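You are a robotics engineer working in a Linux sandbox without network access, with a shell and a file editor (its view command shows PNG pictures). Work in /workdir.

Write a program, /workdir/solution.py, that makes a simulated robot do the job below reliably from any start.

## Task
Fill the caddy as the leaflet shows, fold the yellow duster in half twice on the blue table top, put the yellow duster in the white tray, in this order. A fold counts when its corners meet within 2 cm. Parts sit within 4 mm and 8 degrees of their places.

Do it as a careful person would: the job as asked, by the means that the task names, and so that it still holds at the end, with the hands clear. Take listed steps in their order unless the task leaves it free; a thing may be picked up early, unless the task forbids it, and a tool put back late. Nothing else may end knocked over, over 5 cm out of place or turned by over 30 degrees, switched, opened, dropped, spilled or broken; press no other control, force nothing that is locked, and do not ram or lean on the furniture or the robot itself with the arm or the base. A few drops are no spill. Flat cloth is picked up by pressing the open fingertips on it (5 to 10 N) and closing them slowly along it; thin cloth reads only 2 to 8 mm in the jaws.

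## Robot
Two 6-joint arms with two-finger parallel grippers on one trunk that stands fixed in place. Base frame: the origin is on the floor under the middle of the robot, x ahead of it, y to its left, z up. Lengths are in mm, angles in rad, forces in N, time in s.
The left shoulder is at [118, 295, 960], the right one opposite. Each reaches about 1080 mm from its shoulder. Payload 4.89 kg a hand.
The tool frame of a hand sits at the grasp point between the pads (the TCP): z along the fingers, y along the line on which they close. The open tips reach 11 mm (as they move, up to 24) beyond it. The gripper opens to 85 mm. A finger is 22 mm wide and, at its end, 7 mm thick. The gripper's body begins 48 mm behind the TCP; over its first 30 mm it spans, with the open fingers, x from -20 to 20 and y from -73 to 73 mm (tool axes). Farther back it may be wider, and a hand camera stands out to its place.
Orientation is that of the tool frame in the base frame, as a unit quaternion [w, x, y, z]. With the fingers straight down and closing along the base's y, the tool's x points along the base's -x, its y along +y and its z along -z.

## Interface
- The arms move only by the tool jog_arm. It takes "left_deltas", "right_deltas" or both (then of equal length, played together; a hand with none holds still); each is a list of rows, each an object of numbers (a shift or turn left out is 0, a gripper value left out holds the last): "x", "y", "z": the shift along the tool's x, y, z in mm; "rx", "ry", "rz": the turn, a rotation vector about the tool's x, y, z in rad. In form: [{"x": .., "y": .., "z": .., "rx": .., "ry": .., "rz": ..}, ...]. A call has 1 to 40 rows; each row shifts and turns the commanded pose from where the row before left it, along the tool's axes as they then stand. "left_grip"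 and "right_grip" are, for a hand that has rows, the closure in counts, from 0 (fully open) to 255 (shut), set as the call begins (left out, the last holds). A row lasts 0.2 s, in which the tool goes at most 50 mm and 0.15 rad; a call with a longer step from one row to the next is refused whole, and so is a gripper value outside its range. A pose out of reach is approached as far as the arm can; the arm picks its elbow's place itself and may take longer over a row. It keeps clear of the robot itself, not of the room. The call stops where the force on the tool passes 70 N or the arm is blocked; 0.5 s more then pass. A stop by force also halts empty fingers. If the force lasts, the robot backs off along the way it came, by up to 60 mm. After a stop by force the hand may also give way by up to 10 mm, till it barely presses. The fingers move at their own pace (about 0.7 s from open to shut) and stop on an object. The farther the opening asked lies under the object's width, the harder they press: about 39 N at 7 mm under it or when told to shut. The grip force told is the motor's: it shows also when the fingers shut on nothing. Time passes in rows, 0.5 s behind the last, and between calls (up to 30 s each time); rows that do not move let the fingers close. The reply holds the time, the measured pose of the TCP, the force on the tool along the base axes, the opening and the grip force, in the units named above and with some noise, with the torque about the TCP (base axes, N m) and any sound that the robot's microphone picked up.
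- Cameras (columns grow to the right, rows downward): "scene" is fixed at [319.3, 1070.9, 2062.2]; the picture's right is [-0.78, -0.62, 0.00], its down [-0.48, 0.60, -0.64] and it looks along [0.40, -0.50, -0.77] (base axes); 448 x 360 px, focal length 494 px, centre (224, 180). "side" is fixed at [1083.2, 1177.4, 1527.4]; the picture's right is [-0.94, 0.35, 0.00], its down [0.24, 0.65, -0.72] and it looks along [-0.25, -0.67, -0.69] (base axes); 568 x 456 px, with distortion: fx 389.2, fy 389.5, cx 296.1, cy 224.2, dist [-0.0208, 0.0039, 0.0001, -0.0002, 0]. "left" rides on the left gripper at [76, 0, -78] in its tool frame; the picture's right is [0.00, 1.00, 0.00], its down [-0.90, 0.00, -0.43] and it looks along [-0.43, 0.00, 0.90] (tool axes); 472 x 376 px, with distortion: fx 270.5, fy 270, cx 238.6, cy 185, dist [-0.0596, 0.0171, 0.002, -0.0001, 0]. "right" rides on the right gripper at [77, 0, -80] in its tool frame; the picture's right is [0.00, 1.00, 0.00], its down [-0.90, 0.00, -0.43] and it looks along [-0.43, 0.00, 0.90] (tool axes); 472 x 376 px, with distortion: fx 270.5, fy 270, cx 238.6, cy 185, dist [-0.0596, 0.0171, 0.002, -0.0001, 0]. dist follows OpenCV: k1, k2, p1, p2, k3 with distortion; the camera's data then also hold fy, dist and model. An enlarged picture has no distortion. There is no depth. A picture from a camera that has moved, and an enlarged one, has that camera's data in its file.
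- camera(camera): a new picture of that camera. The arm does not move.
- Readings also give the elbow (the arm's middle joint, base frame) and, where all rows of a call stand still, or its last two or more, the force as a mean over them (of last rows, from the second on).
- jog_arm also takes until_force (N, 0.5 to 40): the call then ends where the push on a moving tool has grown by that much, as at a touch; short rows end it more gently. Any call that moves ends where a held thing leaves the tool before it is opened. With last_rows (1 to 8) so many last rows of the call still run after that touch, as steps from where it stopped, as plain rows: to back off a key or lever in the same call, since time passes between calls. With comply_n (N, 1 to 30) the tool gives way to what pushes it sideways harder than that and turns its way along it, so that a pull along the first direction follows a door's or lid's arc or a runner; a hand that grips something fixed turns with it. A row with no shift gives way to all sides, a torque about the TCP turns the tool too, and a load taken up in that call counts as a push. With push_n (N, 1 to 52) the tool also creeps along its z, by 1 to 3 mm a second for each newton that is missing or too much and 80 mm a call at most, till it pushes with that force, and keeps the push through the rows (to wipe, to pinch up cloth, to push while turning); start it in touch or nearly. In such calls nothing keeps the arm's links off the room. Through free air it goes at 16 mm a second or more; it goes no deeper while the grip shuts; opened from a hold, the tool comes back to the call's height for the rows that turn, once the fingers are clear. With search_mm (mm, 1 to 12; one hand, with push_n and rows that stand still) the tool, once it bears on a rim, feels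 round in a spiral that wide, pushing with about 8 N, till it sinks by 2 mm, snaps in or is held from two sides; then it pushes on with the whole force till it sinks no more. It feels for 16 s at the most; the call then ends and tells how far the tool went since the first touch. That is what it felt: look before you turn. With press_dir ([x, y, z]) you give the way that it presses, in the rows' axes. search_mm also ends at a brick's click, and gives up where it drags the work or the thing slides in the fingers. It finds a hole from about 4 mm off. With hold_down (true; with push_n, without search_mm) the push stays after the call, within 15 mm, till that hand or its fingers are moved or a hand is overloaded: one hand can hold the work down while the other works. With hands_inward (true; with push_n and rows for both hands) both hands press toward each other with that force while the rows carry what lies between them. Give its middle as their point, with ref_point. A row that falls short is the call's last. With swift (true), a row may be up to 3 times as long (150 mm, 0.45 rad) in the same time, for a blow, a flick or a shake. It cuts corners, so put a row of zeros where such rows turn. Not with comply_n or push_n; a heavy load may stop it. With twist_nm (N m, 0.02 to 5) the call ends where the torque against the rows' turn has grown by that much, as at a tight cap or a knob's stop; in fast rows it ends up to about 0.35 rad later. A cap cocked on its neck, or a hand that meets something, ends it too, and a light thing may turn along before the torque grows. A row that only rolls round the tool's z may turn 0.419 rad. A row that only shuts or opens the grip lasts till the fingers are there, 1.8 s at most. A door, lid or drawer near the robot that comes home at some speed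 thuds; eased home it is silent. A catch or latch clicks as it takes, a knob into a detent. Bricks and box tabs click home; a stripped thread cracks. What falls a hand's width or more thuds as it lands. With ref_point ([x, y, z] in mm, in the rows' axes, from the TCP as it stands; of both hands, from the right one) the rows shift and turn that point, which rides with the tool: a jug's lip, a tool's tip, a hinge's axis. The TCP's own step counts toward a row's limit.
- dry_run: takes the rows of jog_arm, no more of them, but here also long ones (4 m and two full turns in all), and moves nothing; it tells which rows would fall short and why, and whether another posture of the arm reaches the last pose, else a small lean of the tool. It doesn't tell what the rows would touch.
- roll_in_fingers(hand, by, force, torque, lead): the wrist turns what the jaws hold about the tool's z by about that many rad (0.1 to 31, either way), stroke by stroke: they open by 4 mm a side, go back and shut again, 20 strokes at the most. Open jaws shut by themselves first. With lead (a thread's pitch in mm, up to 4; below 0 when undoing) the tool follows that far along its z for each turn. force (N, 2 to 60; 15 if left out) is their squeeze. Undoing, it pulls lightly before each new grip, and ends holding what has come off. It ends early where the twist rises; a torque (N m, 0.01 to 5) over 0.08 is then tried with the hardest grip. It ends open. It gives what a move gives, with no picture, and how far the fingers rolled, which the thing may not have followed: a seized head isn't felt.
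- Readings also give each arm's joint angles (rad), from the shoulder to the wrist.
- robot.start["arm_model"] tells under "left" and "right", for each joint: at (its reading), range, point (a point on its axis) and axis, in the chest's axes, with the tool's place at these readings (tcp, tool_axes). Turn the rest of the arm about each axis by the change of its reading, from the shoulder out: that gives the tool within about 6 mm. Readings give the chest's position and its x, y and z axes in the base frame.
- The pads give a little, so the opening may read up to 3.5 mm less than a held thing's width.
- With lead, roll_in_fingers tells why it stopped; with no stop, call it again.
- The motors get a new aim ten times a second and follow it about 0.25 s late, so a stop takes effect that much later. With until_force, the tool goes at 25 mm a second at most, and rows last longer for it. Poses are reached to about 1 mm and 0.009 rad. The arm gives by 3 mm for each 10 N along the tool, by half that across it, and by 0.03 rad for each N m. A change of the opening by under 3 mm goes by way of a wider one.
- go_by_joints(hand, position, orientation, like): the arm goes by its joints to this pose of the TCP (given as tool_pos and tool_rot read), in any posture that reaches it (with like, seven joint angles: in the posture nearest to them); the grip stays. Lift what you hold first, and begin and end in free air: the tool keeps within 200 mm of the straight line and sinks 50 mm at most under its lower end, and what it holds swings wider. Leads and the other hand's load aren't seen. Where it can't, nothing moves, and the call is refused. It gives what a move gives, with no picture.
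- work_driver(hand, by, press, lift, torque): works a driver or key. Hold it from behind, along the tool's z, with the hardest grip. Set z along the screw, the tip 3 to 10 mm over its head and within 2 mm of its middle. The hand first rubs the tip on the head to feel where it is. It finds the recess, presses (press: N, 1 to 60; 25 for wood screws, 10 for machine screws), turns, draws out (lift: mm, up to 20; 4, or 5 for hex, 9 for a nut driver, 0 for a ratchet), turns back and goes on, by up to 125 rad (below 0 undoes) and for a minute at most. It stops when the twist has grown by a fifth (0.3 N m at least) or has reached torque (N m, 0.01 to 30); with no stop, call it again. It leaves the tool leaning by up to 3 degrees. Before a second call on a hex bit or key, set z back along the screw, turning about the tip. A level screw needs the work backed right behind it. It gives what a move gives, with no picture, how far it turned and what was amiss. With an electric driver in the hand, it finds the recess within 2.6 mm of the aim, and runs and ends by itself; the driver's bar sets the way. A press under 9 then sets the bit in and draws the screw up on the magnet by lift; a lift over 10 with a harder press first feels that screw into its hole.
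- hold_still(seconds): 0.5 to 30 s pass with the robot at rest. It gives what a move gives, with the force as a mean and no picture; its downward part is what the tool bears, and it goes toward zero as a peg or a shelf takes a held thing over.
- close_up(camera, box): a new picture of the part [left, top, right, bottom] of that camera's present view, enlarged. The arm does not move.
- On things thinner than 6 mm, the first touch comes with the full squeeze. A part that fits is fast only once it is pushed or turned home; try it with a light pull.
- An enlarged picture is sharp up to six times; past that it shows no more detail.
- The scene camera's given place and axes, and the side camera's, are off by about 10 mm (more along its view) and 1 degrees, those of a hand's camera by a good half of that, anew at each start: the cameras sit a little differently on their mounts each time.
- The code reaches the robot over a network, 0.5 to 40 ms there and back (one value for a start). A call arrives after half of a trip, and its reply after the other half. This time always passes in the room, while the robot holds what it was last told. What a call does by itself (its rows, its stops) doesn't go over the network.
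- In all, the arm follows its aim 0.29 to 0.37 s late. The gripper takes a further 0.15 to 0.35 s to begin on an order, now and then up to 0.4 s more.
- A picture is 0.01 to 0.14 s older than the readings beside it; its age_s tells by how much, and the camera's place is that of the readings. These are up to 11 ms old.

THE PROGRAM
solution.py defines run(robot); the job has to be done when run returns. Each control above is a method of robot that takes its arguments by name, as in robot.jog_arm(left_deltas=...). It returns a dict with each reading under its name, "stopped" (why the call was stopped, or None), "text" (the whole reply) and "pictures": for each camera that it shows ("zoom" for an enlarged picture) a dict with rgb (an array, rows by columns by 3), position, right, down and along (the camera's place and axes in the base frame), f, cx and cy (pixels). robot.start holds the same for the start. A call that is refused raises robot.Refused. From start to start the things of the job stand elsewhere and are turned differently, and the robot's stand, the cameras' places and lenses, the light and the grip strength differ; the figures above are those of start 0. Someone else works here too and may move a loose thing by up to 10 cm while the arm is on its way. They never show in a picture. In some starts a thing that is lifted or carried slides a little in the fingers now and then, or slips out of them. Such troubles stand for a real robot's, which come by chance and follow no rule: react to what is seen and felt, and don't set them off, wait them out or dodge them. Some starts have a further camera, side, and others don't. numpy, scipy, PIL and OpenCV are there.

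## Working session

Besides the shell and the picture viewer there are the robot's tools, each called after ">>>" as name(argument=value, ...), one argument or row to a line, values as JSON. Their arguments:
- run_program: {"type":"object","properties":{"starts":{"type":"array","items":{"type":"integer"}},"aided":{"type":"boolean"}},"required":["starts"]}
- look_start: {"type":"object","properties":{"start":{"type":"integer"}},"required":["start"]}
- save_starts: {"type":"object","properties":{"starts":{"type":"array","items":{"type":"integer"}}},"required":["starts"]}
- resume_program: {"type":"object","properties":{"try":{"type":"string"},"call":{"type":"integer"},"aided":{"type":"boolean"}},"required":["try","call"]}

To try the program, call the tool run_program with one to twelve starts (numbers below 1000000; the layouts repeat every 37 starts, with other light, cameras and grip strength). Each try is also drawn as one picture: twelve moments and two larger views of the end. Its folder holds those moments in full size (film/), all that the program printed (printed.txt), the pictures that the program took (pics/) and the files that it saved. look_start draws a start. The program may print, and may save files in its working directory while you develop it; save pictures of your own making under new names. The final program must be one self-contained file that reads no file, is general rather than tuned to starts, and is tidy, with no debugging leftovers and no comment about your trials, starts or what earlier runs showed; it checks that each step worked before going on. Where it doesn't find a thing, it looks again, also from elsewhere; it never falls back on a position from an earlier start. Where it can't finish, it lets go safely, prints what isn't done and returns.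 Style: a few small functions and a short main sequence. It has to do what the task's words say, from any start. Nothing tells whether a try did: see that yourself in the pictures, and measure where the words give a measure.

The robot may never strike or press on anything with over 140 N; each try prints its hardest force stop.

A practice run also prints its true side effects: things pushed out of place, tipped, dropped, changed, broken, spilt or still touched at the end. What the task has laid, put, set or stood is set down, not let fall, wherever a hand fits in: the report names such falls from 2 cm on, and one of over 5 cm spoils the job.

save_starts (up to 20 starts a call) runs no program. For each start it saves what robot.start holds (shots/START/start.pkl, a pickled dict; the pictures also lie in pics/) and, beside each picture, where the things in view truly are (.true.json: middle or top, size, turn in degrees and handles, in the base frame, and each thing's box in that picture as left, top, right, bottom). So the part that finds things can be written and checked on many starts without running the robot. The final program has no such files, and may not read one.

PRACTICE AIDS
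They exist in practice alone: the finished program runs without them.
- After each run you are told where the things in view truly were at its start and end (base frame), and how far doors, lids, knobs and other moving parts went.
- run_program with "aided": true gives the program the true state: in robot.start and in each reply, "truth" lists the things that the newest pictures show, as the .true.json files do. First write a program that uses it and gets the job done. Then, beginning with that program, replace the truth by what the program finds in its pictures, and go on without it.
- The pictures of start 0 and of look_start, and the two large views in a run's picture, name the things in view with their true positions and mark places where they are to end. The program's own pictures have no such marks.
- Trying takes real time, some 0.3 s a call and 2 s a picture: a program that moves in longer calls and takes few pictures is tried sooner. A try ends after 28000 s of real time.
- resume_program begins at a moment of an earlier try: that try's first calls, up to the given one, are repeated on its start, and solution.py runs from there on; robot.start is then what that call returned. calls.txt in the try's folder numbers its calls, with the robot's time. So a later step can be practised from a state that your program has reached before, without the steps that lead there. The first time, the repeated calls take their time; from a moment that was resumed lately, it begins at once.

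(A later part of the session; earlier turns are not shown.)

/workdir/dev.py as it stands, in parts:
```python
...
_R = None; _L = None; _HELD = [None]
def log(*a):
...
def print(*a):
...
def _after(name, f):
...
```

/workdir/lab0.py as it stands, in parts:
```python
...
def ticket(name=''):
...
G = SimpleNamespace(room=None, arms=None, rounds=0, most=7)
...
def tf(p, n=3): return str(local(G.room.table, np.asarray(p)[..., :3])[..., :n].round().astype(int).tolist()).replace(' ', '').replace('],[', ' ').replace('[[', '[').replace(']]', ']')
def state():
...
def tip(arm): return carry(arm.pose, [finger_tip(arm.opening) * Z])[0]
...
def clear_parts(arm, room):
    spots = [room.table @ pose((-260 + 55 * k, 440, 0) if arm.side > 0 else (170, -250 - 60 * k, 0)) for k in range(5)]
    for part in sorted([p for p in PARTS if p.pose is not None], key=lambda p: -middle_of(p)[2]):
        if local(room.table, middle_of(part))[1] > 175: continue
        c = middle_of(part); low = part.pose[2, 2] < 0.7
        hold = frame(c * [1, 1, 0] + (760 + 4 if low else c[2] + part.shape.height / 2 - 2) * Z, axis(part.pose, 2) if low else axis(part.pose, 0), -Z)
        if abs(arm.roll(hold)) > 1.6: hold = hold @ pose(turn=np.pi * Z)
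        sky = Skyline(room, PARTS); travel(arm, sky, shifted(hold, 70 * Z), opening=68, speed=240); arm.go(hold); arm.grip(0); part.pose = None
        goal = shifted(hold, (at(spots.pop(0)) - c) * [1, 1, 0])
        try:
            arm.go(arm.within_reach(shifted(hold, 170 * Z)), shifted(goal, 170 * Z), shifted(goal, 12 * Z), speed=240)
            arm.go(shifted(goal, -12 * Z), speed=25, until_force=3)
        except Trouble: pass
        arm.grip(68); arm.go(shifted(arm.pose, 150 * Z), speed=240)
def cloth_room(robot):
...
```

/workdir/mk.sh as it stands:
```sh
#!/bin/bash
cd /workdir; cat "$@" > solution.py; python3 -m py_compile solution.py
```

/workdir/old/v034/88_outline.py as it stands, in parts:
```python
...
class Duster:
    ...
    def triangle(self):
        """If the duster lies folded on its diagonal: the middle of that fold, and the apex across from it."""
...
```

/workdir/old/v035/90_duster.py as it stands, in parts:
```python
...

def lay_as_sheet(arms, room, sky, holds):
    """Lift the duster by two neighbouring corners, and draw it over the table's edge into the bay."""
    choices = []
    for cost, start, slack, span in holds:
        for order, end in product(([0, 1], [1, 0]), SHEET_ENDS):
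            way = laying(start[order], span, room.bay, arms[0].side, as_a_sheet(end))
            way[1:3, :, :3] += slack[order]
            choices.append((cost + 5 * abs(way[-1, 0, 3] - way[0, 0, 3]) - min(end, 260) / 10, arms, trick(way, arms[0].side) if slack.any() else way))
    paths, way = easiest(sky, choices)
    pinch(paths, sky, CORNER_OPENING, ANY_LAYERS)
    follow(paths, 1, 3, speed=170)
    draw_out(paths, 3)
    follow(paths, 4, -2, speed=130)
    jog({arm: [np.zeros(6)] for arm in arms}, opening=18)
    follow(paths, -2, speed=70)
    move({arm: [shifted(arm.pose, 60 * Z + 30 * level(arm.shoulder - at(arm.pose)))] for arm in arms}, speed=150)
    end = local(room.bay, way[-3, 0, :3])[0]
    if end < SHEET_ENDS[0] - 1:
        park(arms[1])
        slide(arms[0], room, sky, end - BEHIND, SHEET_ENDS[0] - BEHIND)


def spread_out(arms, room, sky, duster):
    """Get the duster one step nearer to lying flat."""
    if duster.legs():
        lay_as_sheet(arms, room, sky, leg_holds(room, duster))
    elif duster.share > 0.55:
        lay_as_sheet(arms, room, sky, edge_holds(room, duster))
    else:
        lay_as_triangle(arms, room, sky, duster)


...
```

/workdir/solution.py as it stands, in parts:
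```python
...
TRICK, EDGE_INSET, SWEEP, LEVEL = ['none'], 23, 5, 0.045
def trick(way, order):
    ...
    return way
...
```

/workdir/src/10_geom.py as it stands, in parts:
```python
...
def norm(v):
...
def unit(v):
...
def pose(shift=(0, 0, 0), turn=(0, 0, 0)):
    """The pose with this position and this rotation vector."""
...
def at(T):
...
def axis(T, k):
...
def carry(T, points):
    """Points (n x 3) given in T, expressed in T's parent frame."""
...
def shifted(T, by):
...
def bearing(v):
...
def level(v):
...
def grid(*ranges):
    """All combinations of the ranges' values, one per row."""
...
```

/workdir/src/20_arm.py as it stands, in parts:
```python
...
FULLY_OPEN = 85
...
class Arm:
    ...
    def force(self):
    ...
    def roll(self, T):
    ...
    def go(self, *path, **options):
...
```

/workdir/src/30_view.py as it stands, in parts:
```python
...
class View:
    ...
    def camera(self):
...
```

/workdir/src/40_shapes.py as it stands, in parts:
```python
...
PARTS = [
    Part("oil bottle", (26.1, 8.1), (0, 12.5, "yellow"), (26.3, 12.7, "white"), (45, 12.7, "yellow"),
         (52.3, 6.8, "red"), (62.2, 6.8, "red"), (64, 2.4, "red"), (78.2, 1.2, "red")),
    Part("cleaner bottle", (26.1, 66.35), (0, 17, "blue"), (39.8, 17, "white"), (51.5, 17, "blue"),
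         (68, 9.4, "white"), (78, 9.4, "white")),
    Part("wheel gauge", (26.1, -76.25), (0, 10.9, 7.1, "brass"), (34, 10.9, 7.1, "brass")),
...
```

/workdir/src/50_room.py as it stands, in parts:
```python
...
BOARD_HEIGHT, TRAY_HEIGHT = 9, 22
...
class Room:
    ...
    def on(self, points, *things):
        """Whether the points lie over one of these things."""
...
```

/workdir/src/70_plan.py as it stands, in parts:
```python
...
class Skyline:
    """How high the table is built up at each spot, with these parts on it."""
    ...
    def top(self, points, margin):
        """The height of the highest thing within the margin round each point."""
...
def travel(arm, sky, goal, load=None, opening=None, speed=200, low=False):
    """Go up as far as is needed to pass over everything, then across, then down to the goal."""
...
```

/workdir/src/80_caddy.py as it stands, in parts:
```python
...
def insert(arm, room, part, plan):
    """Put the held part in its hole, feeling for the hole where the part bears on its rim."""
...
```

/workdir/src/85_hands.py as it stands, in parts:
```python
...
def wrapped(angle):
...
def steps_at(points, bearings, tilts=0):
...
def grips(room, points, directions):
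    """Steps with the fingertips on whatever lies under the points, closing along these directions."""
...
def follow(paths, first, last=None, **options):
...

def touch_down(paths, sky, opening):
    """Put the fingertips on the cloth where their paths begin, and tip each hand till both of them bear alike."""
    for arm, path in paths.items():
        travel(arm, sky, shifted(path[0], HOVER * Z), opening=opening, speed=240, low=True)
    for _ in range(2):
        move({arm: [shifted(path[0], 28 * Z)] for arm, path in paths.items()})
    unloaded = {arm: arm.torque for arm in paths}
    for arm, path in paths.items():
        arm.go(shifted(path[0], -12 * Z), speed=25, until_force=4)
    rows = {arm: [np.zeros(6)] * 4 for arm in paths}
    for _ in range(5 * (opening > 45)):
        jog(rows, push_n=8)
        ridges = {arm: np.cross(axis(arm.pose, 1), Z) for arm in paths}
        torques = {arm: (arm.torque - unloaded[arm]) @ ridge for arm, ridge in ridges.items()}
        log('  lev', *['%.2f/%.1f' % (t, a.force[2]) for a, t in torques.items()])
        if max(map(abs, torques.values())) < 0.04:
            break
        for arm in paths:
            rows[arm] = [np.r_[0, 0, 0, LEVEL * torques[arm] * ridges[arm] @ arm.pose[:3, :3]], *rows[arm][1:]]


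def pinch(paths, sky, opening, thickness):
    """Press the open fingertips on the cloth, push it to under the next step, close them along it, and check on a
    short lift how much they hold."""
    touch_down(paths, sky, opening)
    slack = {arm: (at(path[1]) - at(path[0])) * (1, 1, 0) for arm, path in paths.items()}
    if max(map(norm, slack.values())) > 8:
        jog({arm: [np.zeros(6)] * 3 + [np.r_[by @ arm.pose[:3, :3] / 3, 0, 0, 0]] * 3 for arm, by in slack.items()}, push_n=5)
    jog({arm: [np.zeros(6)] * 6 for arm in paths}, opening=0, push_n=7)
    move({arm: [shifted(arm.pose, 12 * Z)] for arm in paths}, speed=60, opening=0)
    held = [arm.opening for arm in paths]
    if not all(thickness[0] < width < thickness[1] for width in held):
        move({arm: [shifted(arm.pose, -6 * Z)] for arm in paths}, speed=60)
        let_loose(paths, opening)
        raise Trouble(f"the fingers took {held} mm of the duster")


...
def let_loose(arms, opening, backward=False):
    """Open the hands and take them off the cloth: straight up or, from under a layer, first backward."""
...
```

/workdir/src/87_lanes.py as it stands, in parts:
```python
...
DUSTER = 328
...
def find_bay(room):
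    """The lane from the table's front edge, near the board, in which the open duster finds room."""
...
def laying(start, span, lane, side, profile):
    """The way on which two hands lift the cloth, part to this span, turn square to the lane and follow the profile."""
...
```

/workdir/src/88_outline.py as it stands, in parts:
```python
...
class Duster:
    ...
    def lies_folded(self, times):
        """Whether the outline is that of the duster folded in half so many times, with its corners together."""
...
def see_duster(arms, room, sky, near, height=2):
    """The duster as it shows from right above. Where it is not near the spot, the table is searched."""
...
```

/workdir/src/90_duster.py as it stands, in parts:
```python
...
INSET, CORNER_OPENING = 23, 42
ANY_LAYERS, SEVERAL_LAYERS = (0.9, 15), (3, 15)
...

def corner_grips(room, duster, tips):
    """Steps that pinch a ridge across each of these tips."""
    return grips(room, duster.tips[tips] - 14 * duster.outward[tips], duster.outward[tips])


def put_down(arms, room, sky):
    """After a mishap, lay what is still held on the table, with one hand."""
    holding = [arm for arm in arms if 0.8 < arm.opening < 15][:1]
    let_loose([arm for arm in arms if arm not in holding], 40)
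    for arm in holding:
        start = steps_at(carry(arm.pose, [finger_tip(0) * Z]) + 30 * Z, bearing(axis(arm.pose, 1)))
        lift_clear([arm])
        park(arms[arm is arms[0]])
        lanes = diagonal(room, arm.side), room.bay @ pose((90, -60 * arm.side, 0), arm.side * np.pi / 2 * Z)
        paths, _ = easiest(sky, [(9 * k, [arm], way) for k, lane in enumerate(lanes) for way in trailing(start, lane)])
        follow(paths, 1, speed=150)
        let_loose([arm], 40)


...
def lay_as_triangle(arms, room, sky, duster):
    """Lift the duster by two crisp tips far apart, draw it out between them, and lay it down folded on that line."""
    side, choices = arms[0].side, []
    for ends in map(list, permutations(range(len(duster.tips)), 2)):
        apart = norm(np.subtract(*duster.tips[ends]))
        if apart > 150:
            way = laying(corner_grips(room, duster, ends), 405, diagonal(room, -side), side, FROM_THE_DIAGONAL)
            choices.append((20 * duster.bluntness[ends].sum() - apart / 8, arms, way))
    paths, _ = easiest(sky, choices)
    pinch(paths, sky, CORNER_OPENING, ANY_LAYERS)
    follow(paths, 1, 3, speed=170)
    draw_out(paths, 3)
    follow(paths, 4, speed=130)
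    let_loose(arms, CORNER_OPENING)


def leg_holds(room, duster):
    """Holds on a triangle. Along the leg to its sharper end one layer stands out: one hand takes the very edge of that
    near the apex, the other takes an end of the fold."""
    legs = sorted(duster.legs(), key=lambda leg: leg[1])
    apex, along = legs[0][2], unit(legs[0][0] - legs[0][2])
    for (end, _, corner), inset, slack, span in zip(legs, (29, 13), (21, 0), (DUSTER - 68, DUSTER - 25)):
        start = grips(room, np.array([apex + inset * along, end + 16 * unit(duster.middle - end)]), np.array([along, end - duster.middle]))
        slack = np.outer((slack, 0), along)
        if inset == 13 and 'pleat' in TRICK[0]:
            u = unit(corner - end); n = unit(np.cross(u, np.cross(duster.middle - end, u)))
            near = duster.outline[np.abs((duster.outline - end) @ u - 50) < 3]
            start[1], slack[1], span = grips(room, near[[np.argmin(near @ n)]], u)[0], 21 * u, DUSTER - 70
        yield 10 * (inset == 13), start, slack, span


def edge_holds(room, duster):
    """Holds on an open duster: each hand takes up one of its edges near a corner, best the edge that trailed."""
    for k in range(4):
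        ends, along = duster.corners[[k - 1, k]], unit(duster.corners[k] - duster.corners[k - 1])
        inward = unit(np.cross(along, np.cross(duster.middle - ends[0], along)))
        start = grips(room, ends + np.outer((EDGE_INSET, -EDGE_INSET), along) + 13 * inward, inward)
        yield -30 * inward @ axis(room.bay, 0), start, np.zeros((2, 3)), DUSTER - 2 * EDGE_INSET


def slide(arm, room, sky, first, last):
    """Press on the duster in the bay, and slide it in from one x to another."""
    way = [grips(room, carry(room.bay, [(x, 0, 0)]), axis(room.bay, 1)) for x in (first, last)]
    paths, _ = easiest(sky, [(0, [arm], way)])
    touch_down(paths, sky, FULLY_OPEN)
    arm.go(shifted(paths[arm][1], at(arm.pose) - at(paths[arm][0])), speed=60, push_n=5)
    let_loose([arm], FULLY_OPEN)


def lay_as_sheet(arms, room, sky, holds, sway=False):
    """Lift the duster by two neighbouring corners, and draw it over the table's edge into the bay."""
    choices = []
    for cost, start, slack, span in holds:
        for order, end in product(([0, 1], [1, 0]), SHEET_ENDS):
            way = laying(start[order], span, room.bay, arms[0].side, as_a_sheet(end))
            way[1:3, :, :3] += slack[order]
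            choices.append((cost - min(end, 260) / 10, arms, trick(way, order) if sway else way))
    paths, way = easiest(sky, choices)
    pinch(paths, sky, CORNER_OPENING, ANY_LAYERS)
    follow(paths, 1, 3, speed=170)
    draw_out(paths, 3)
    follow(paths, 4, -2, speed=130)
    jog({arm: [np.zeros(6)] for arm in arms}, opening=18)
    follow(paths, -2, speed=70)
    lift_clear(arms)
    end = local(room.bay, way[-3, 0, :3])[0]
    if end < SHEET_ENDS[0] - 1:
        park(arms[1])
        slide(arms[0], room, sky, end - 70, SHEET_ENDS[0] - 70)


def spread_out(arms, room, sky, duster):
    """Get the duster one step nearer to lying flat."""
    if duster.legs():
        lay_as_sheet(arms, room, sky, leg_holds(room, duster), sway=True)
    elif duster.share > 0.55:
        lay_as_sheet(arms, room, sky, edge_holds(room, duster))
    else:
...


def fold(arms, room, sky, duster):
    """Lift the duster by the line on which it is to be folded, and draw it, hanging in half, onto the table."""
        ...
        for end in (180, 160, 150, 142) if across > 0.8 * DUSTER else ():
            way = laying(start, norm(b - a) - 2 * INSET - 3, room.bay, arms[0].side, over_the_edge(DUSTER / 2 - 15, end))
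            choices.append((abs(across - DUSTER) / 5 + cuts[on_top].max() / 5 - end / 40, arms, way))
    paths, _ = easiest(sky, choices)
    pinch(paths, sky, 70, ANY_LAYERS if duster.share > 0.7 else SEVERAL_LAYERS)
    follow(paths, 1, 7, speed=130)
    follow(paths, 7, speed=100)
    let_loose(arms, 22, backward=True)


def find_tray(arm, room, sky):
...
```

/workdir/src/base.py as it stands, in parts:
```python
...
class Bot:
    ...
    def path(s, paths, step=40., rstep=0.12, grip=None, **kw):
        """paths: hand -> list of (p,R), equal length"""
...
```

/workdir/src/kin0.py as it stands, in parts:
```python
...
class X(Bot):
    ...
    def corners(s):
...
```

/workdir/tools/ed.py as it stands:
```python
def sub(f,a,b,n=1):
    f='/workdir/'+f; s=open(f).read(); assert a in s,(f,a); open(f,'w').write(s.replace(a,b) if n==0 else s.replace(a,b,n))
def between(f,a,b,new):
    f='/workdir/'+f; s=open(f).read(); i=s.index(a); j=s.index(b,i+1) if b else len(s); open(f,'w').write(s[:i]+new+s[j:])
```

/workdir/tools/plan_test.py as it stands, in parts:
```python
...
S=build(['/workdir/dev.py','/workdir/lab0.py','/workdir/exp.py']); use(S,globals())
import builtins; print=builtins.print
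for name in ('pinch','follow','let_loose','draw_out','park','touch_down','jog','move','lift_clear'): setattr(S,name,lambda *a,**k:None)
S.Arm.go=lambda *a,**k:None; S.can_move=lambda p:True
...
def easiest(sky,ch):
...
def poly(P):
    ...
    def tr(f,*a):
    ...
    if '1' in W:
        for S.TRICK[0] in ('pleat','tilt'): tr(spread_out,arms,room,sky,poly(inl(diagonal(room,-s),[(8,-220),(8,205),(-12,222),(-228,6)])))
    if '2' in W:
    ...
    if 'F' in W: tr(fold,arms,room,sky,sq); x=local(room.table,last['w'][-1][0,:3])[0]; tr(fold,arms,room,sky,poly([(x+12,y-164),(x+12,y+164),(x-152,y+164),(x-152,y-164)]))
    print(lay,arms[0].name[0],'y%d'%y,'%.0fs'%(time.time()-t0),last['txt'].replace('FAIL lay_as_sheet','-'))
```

View /workdir/view/a.png

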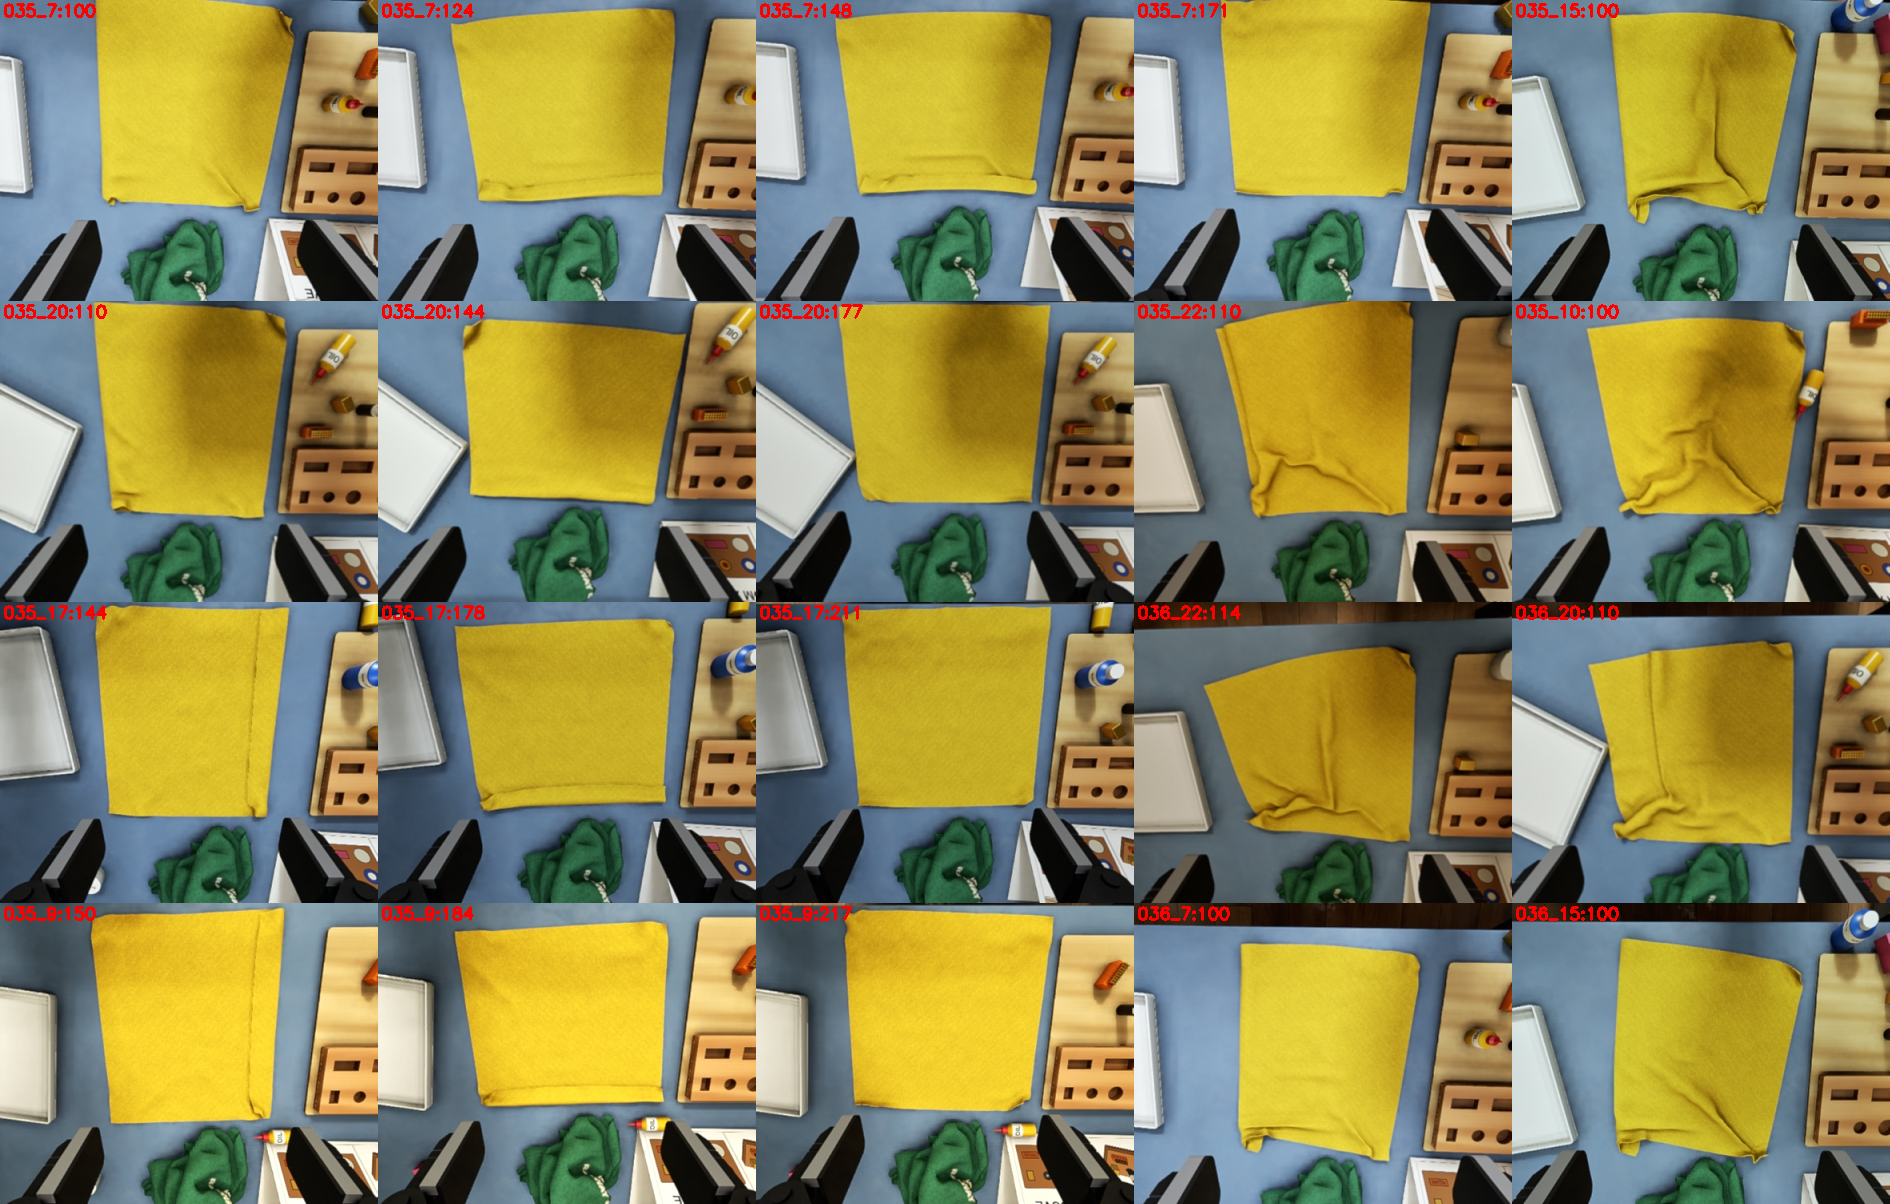

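```bash
cd /workdir
python3 - <<'E'
import sys; sys.path.insert(0,'tools')
from ed import *
sub('src/85_hands.py','def touch_down(paths, sky, opening):\n    """Put the fingertips on the cloth where their paths begin, and tip each hand till both of them bear alike."""','def touch_down(paths, sky, opening, evenly=False):\n    """Put the fingertips on the cloth where their paths begin; if asked, tip each hand till both of them bear alike."""')
sub('src/85_hands.py','range(5 * (opening > 45))','range(3 * evenly)')
sub('src/85_hands.py',"        log('  lev', *['%.2f/%.1f' % (t, a.force[2]) for a, t in torques.items()])\n","        log('  lev', *['%.2f' % t for a, t in torques.items()])\n")
sub('src/85_hands.py','< 0.04:','< 0.08:')
sub('src/85_hands.py','LEVEL *','0.04 *')
sub('src/85_hands.py','def pinch(paths, sky, opening, thickness):','def pinch(paths, sky, opening, thickness, evenly=False):')
sub('src/85_hands.py','    touch_down(paths, sky, opening)\n','    touch_down(paths, sky, opening, evenly)\n')
sub('src/87_lanes.py','SWEEP','5')
between('src/90_duster.py','def corner_grips','def put_down','''def corner_grips(room, duster, tips, aside=0):
    """Steps that pinch a ridge across each of these tips."""
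    outward = duster.outward[tips]
    return grips(room, duster.tips[tips] - 11 * outward + np.cross(Z, outward) * np.reshape(aside, (-1, 1)), outward)


''')
sub('src/90_duster.py','laying(corner_grips(room, duster, ends), 405','laying(corner_grips(room, duster, ends, [ASIDE * arm.side for arm in arms]), 405')
between('src/90_duster.py','def leg_holds','def slide','''def leg_holds(room, duster):
    """Holds on a triangle. Along the leg to its sharper end one layer stands out: one hand takes the very edge of that
    near the apex, the other takes an end of the fold."""
    legs = sorted(duster.legs(), key=lambda leg: leg[1])
    apex, along = legs[0][2], unit(legs[0][0] - legs[0][2])
    for (end, _, _), (cost, inset, slack, span) in zip(legs, ((0, 29, 21, DUSTER - 68), (10, 13, 0, DUSTER - 25))):
        inward = unit(duster.middle - end)
        start = grips(room, np.array([apex + inset * along, end + 16 * inward]), np.array([along, -inward]))
        yield cost, start, np.outer((slack, 0), along), span


def edge_holds(room, duster):
    """Holds on an open duster: each hand takes up one of its edges near a corner. A hem only opens where it hangs at
    the bottom, so the edge should be one of full length, and best the one that trailed last time."""
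    for k in range(4):
        ends, along = duster.corners[[k - 1, k]], unit(duster.corners[k] - duster.corners[k - 1])
        inward = unit(np.cross(along, np.cross(duster.middle - ends[0], along)))
        start = grips(room, ends + np.outer((INSET, -INSET), along) + 13 * inward, inward)
        short = max(DUSTER - 6 - duster.sides[[k - 1, k - 3]].mean(), 0)
        yield 2 * short - 12 * inward @ axis(room.bay, 0) + HINT * inward @ axis(room.bay, 1), start, np.zeros((2, 3)), DUSTER - 2 * INSET


''')
sub('src/90_duster.py','def lay_as_sheet(arms, room, sky, holds, sway=False):','def lay_as_sheet(arms, room, sky, holds):')
sub('src/90_duster.py','trick(way, order) if sway else way','way')
sub('src/90_duster.py','leg_holds(room, duster), sway=True)','leg_holds(room, duster))')
sub('src/90_duster.py','norm(b - a) - 2 * INSET - 3,','norm(b - a) * 1.025 - 2 * INSET,')
sub('src/90_duster.py','''    pinch(paths, sky, 70, ANY_LAYERS if duster.share > 0.7 else SEVERAL_LAYERS)
    follow(paths, 1, 7, speed=130)
    follow(paths, 7, speed=100)
''','''    pinch(paths, sky, OPEN[duster.share < 0.7], ANY_LAYERS if duster.share > 0.7 else SEVERAL_LAYERS, evenly=True)
    where('pinched', paths)
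    follow(paths, 1, 6, speed=130)
    where('hanging', paths)
    follow(paths, 6, 7, speed=130)
    follow(paths, 7, speed=100)
    where('laid', paths)
''')
sub('lab0.py','> 175: continue','> 205: continue')
sub('lab0.py','for k in range(5)]','for k in range(7)]')
sub('lab0.py','(-260 + 55 * k, 440, 0) if arm.side > 0 else (170, -250 - 60 * k, 0))','(-260 + 55 * (k % 5), 440 + 60 * (k // 5), 0) if arm.side > 0 else (170 + 60 * (k // 5), -250 - 60 * (k % 5), 0))')
sub('tools/plan_test.py',"        for S.TRICK[0] in ('pleat','tilt'): tr(","        tr(")
sub('tools/plan_test.py',"'lift_clear')","'lift_clear','where')")
sub('tools/plan_test.py',"    print(lay,arms[0].name[0]","""    st=poly([(-280,y-84),(-112,y-84),(-112,y+84),(-280,y+84)]); S.see_duster=lambda *a:poly(inl(S.G.stand,[(-84,-84),(84,-84),(84,84),(-84,84)]))
    for c,f in zip('abc',('tray_turned','tray_corner','tray_trailer')):
        if c in W: tr(getattr(S,f),arms,room,sky,st)
    print(lay,arms[0].name[0]""")
E
cat > exp.py <<'E'

_MOST = 4
ASIDE, HINT, OPEN = 0, 0, (70, 70)
def where(tag, paths):
    arm = next(iter(paths)); _R.camera(camera=arm.name)
    log('  ' + tag, state(), 'tips', tf([tip(a) for a in paths]))
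def pat(arms, room, sky, duster):
    arm = arms[0]
    for k in np.argsort(bearing(duster.corners - duster.middle)):
        out = level(duster.corners[k] - duster.middle)
        way = [grips(room, duster.corners[[k]] - d * out, out) + (0, 0, z, 0, 0) for d, z in ((20, 0), (48, 30), (22, 8))]
        paths, _ = easiest(sky, [(0, [arm], way)]); path = paths[arm]
        travel(arm, sky, path[1], opening=12, speed=240, low=True); arm.go(path[2], speed=80)
        arm.go(shifted(path[0], -12 * Z), speed=25, until_force=9); arm.go(shifted(arm.pose, 40 * Z))
def closed_side(room, duster):
    middles = (duster.corners + np.roll(duster.corners, 1, axis=0)) / 2
    k = np.argmax(middles @ G.closed)
    return middles[k], level(middles[k] - middles[k - 2])
def tray_lanes(room, offset=0): return room.tray @ pose((4 - TRAY_HEIGHT) * Z, np.outer(np.arange(4) * np.pi / 2 + offset, Z))
def blocked(room, sky, points): return np.mean(~room.on(points, 'table') | (sky.top(points, 10) > sky.base + 12))
INTO = ((-95, 72, 0.1), (-16, 52, 0.14), (52, 12, 0.2))
def carry_in(paths, sky, opening=48):
    pinch(paths, sky, opening, SEVERAL_LAYERS); where('pinched', paths)
    follow(paths, 1, -2, speed=90); where('at rim', paths)
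    follow(paths, -2, speed=90); where('laid', paths)
    let_loose(paths, 22, backward=True)
def tray_turned(arms, room, sky, duster):
    _, out = closed_side(room, duster); choices, stands = [], []
    for lane in tray_lanes(room):
        stand = lane @ pose((-215, 0, -4)); turn = wrapped(bearing(axis(lane, 0)) - bearing(out)); mid = duster.corners.mean(axis=0)
        way = [steps_at((mid + t * (at(stand) - mid))[None] * (1, 1, 0) + sky.base * Z, bearing(out) + np.pi / 2 + s * turn) for t, s in ((0, 0), (0.15, 0.5), (0.3, 1), (1, 1))]
        choices.append((norm(at(stand) - mid) / 100 + 20 * blocked(room, sky, carry(stand, grid(np.linspace(-84, 84, 7), np.linspace(-84, 84, 7), [0]))), arms[:1], way)); stands.append(stand)
    paths, way = easiest(sky, choices); arm = arms[0]; G.stand = stand = min(stands, key=lambda s: norm(at(s) - way[-1, 0, :3]))
    touch_down(paths, sky, FULLY_OPEN); dz = (at(arm.pose) - at(paths[arm][0]))[2]
    P = paths[arm]; arm.go(*[shifted(T, (at(P[0])[2] - at(T)[2] + dz) * Z) for T in P[1:]], speed=60, push_n=3)
    let_loose([arm], FULLY_OPEN)
    duster = see_duster(arms, room, sky, at(stand), 8); G.closed = axis(stand, 0); middle, out = closed_side(room, duster)
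    start = grips(room, middle[None] - 19 * out, out) + (0, 0, 0, 0, 0.14); lane = stand @ pose((215, 0, 4)); turn = wrapped(bearing(axis(lane, 0)) - bearing(out))
    way = [start, start + (0, 0, 60, 0, 0)] + [steps_at(carry(lane, [(x, 0, z)]), bearing(out) + turn, tilt) for x, z, tilt in INTO]
    carry_in(easiest(sky, [(0, arms[:1], way)])[0], sky)
def tray_corner(arms, room, sky, duster):
    k = np.argmax(duster.corners @ (G.closed + arms[0].side * np.cross(Z, G.closed))); out = level(duster.corners[k] - duster.corners[k - 2])
    start, choices = grips(room, duster.corners[[k]] - 24 * out, out) + (0, 0, 0, 0, 0.14), []
    for lane in tray_lanes(room, np.pi / 4):
        turn = wrapped(bearing(axis(lane, 0)) - bearing(out))
        down = [steps_at(carry(lane, [(x, 0, z)]), bearing(out) + turn, tilt) for x, z, tilt in ((-270, 250, 0), (-260, 205, 0), (-190, 150, 0), (-110, 110, 0.07), (0, 70, 0.14), (80, 12, 0.2))]
        way = [start, start + (0, 0, 60, 0, 0), start + np.r_[-80 * out[:2], 250, 0, 0], *down]
        choices.append((0.3 * abs(turn) + 20 * blocked(room, sky, carry(lane, grid(np.linspace(-290, -170, 5), [-40, 0, 40], [0]))), arms[:1], way))
    carry_in(easiest(sky, choices)[0], sky)
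def tray_trailer(arms, room, sky, duster):
    middle, out = closed_side(room, duster); start, choices = grips(room, middle[None] - 19 * out, out) + (0, 0, 0, 0, 0.14), []
    for lane in tray_lanes(room):
        a, d = start[0, :3] - 95 * out, carry(lane, [(-215, 0, -4)])[0]; reach = 0.4 * norm(d - a)
        b, c = a + reach * out, d - reach * axis(lane, 0); t = np.linspace(0, 1, 9)[1:, None]
        tail = (1 - t) ** 3 * a + 3 * t * (1 - t) * ((1 - t) * b + t * c) + t ** 3 * d
        ahead = level((1 - t) ** 2 * (b - a) + 2 * t * (1 - t) * (c - b) + t ** 2 * (d - c))
        angles = np.unwrap(np.r_[start[0, 3], bearing(ahead)])[1:]
        curve = steps_at(tail + 80 * ahead + Z * np.minimum(35 + 50 * t, 72), angles, 0.14)[:, None]
        way = [start, start + (0, 0, 30, 0, 0), *curve] + [steps_at(carry(lane, [(x, 0, z)]), angles[-1], tilt) for x, z, tilt in INTO]
        choices.append((np.abs(np.diff(angles)).max() + norm(d - a) / 100 + 20 * blocked(room, sky, np.r_[tail, tail + 60 * ahead]), arms[:1], way))
    carry_in(easiest(sky, choices)[0], sky)
def _run(robot):
    global ASIDE, HINT, OPEN
    arms, room = cloth_room(robot)
    k = ticket(arms[0].name); G.most = 14; j = k + (arms[0].side < 0)
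    ASIDE, OPEN, pats, tray = (7, 0, 7)[k % 3], ((70, 70), (52, 56))[j % 2], j // 2 % 2, (tray_turned, tray_corner, tray_trailer)[k % 3]
    HINT = 3 * arms[0].side
    log('variant', k, ASIDE, OPEN, pats, tray.__name__)
    room.duster[:], room.bay = False, find_bay(room); near = carry(room.bay, [DUSTER / 2 * X])[0]; made = 0; G.closed = axis(room.bay, 0)
    for n in range(12):
        sky = Skyline(room, PARTS)
        try:
            duster = see_duster(arms, room, sky, near, 2 + 3 * made)
            if made == 0 and not duster.lies_folded(0):
                if n > 5: return
                spread_out(arms, room, sky, duster)
            elif made < 2:
                if made == 0 and pats: pat(arms, room, sky, duster); duster = see_duster(arms, room, sky, near, 2)
                fold(arms, room, sky, duster); made += 1
            else:
                find_tray(arms[0], room, sky); tray(arms, room, sky, duster); see_duster(arms, room, sky, at(room.tray), 12); find_tray(arms[0], room, sky); return
        except Trouble as trouble:
            print(trouble)
            with suppress(Trouble): put_down(arms, room, sky)
_after('pat', lambda *a: None)
E
sed -i '$d' exp.py
OFFLINE=1 python3 tools/plan_test.py abc 15 7 10 34 20 22 17 6 28 4 9 12 2>&1 | cut -c1-250
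```

```text
Traceback (most recent call last):
  File "/workdir/tools/plan_test.py", line 45, in <module>
    if c in W: tr(getattr(S,f),arms,room,sky,st)
               ~~^^^^^^^^^^^^^^^^^^^^^^^^^^^^^^^
  File "/workdir/tools/plan_test.py", line 33, in tr
    try: f(*a); return True
         ~^^^^
  File "/workdir/exp.py", line 28, in tray_turned
    _, out = closed_side(room, duster); choices, stands = [], []
             ~~~~~~~~~~~^^^^^^^^^^^^^^
  File "/workdir/exp.py", line 17, in closed_side
    k = np.argmax(middles @ G.closed)
                            ^^^^^^^^
AttributeError: 'types.SimpleNamespace' object has no attribute 'closed'
```

```bash
cd /workdir && sed -i "s/^    for c,f in zip('abc'/    S.G.closed=axis(room.bay,0)\n    for c,f in zip('abc'/; s/if c in W: tr(getattr(S,f),arms,room,sky,st)/S.G.closed=axis(room.bay,0); c in W and tr(getattr(S,f),arms,room,sky,st)/" tools/plan_test.py; OFFLINE=1 python3 tools/plan_test.py abc 15 7 10 34 20 22 17 6 28 4 9 12 2>&1 | cut -c1-250;  OFFLINE=1 python3 tools/plan_test.py T12F 15 6 | cut -c1-450
```

```text
15 l y-32 0s  | l -196,-32>-102,-136 [0] | l -91,-200>-56,-399 [14] | l -129,35>-19,-282 [22] | l -131,-32>-56,-399 [14]
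7 l y-32 0s  | l -196,-32>-95,-187 [0] | l -100,-251>-114,-453 [26] | l -129,35>-170,-453 [39] | l -131,-32>-114,-453 [26]
10 l y-32 0s  | l -196,-32>-77,-193 [0] | l -69,-257>-45,-458 [23] | l -129,35>-100,-469 [30] | l -131,-32>-45,-458 [23]
34 l y-32 0s  | l -196,-32>-107,-224 [0] | l -98,-288>-70,-488 [46] | l -129,35>-125,-501 [38] | l -131,-32>-70,-488 [46]
20 l y-24 0s  | l -196,-24>28,-143 [14] | l -3,-200>-101,-376 [10] | l -129,43>-54,-408 [21] | l -131,-24>-31,-356 [22]
22 l y-32 0s  | l -196,-32>-85,-157 [7] | l -82,-222>-71,-424 [46] | l -129,35>-20,-313 [39] | l -131,-32>-71,-424 [46]
17 r y-31 0s  | r -196,-32>-169,-160 [0] | r -162,-225>-141,-426 [11] | r -129,-99>-197,-436 [11] | r -131,-32>-141,-426 [11]
6 r y-31 0s  | r -196,-32>9,-204 [0] | r -26,-258>-137,-428 [11] | r -129,-99>-92,-462 [11] | r -131,-32>-137,-428 [11]
28 r y-31 0s  | r -196,-32>-56,-152 [0] | r -70,-215>-116,-412 [11] | r -129,-99>-62,-429 [11] | r -131,-32>-116,-412 [11]
4 r y-31 0s  | r -196,-32>-47,-228 [0] | r -67,-289>-130,-481 [11] | r -129,-99>-78,-503 [11] | r -131,-32>-130,-481 [11]
9 r y-31 0s  | r -196,-32>-48,-175 [0] | r -57,-239>-85,-439 [11] | r -129,-99>-30,-451 [11] | r -131,-32>-85,-439 [11]
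12 r y-28 0s  | r -196,-28>-87,-117 [0] | r -78,-182>-50,-382 [11] | r -129,-95>-9,-266 [11] | r -131,-28>-50,-382 [11]
15 l y-32 7s  | lr -215,21 -73,-96>24,111 -262,-175 [0, 26] | lr -275,104 -261,-178>60,98 60,-162 [0, 26] | lr -272,109 -272,-173>60,109 60,-173 [0, 26] | lr 20,-32 -262,-32>-125,113 -125,-177 [34, 28] | lr -136,-32 -254,-32>-125,29 -125,-93 [39, 32]
6 r y-31 6s  | rl -73,-96 -215,21>24,-175 -262,111 [0, 29] | rl -271,-189 -276,102>-125,-183 -125,120 [0, 41] | r -235,-32>-50,-32 [0] | rl 20,119 -262,119>-125,-173 -125,109 [0, 45] | r -235,-32>-50,-32 [0] | rl 20,-32 -262,-32>-163,-177 -163,113 [34, 29] | rl -174,-32 -292,-32>-163,-93 -163,29 [38, 30]
```

```bash
cd /workdir && ./mk.sh src/[0-9]*.py dev.py lab0.py exp.py; rm -rf /tmp/queue; mkdir /tmp/queue; python3 -m pyflakes solution.py 2>/dev/null | grep -i undefined
```

```text
(no output)
```

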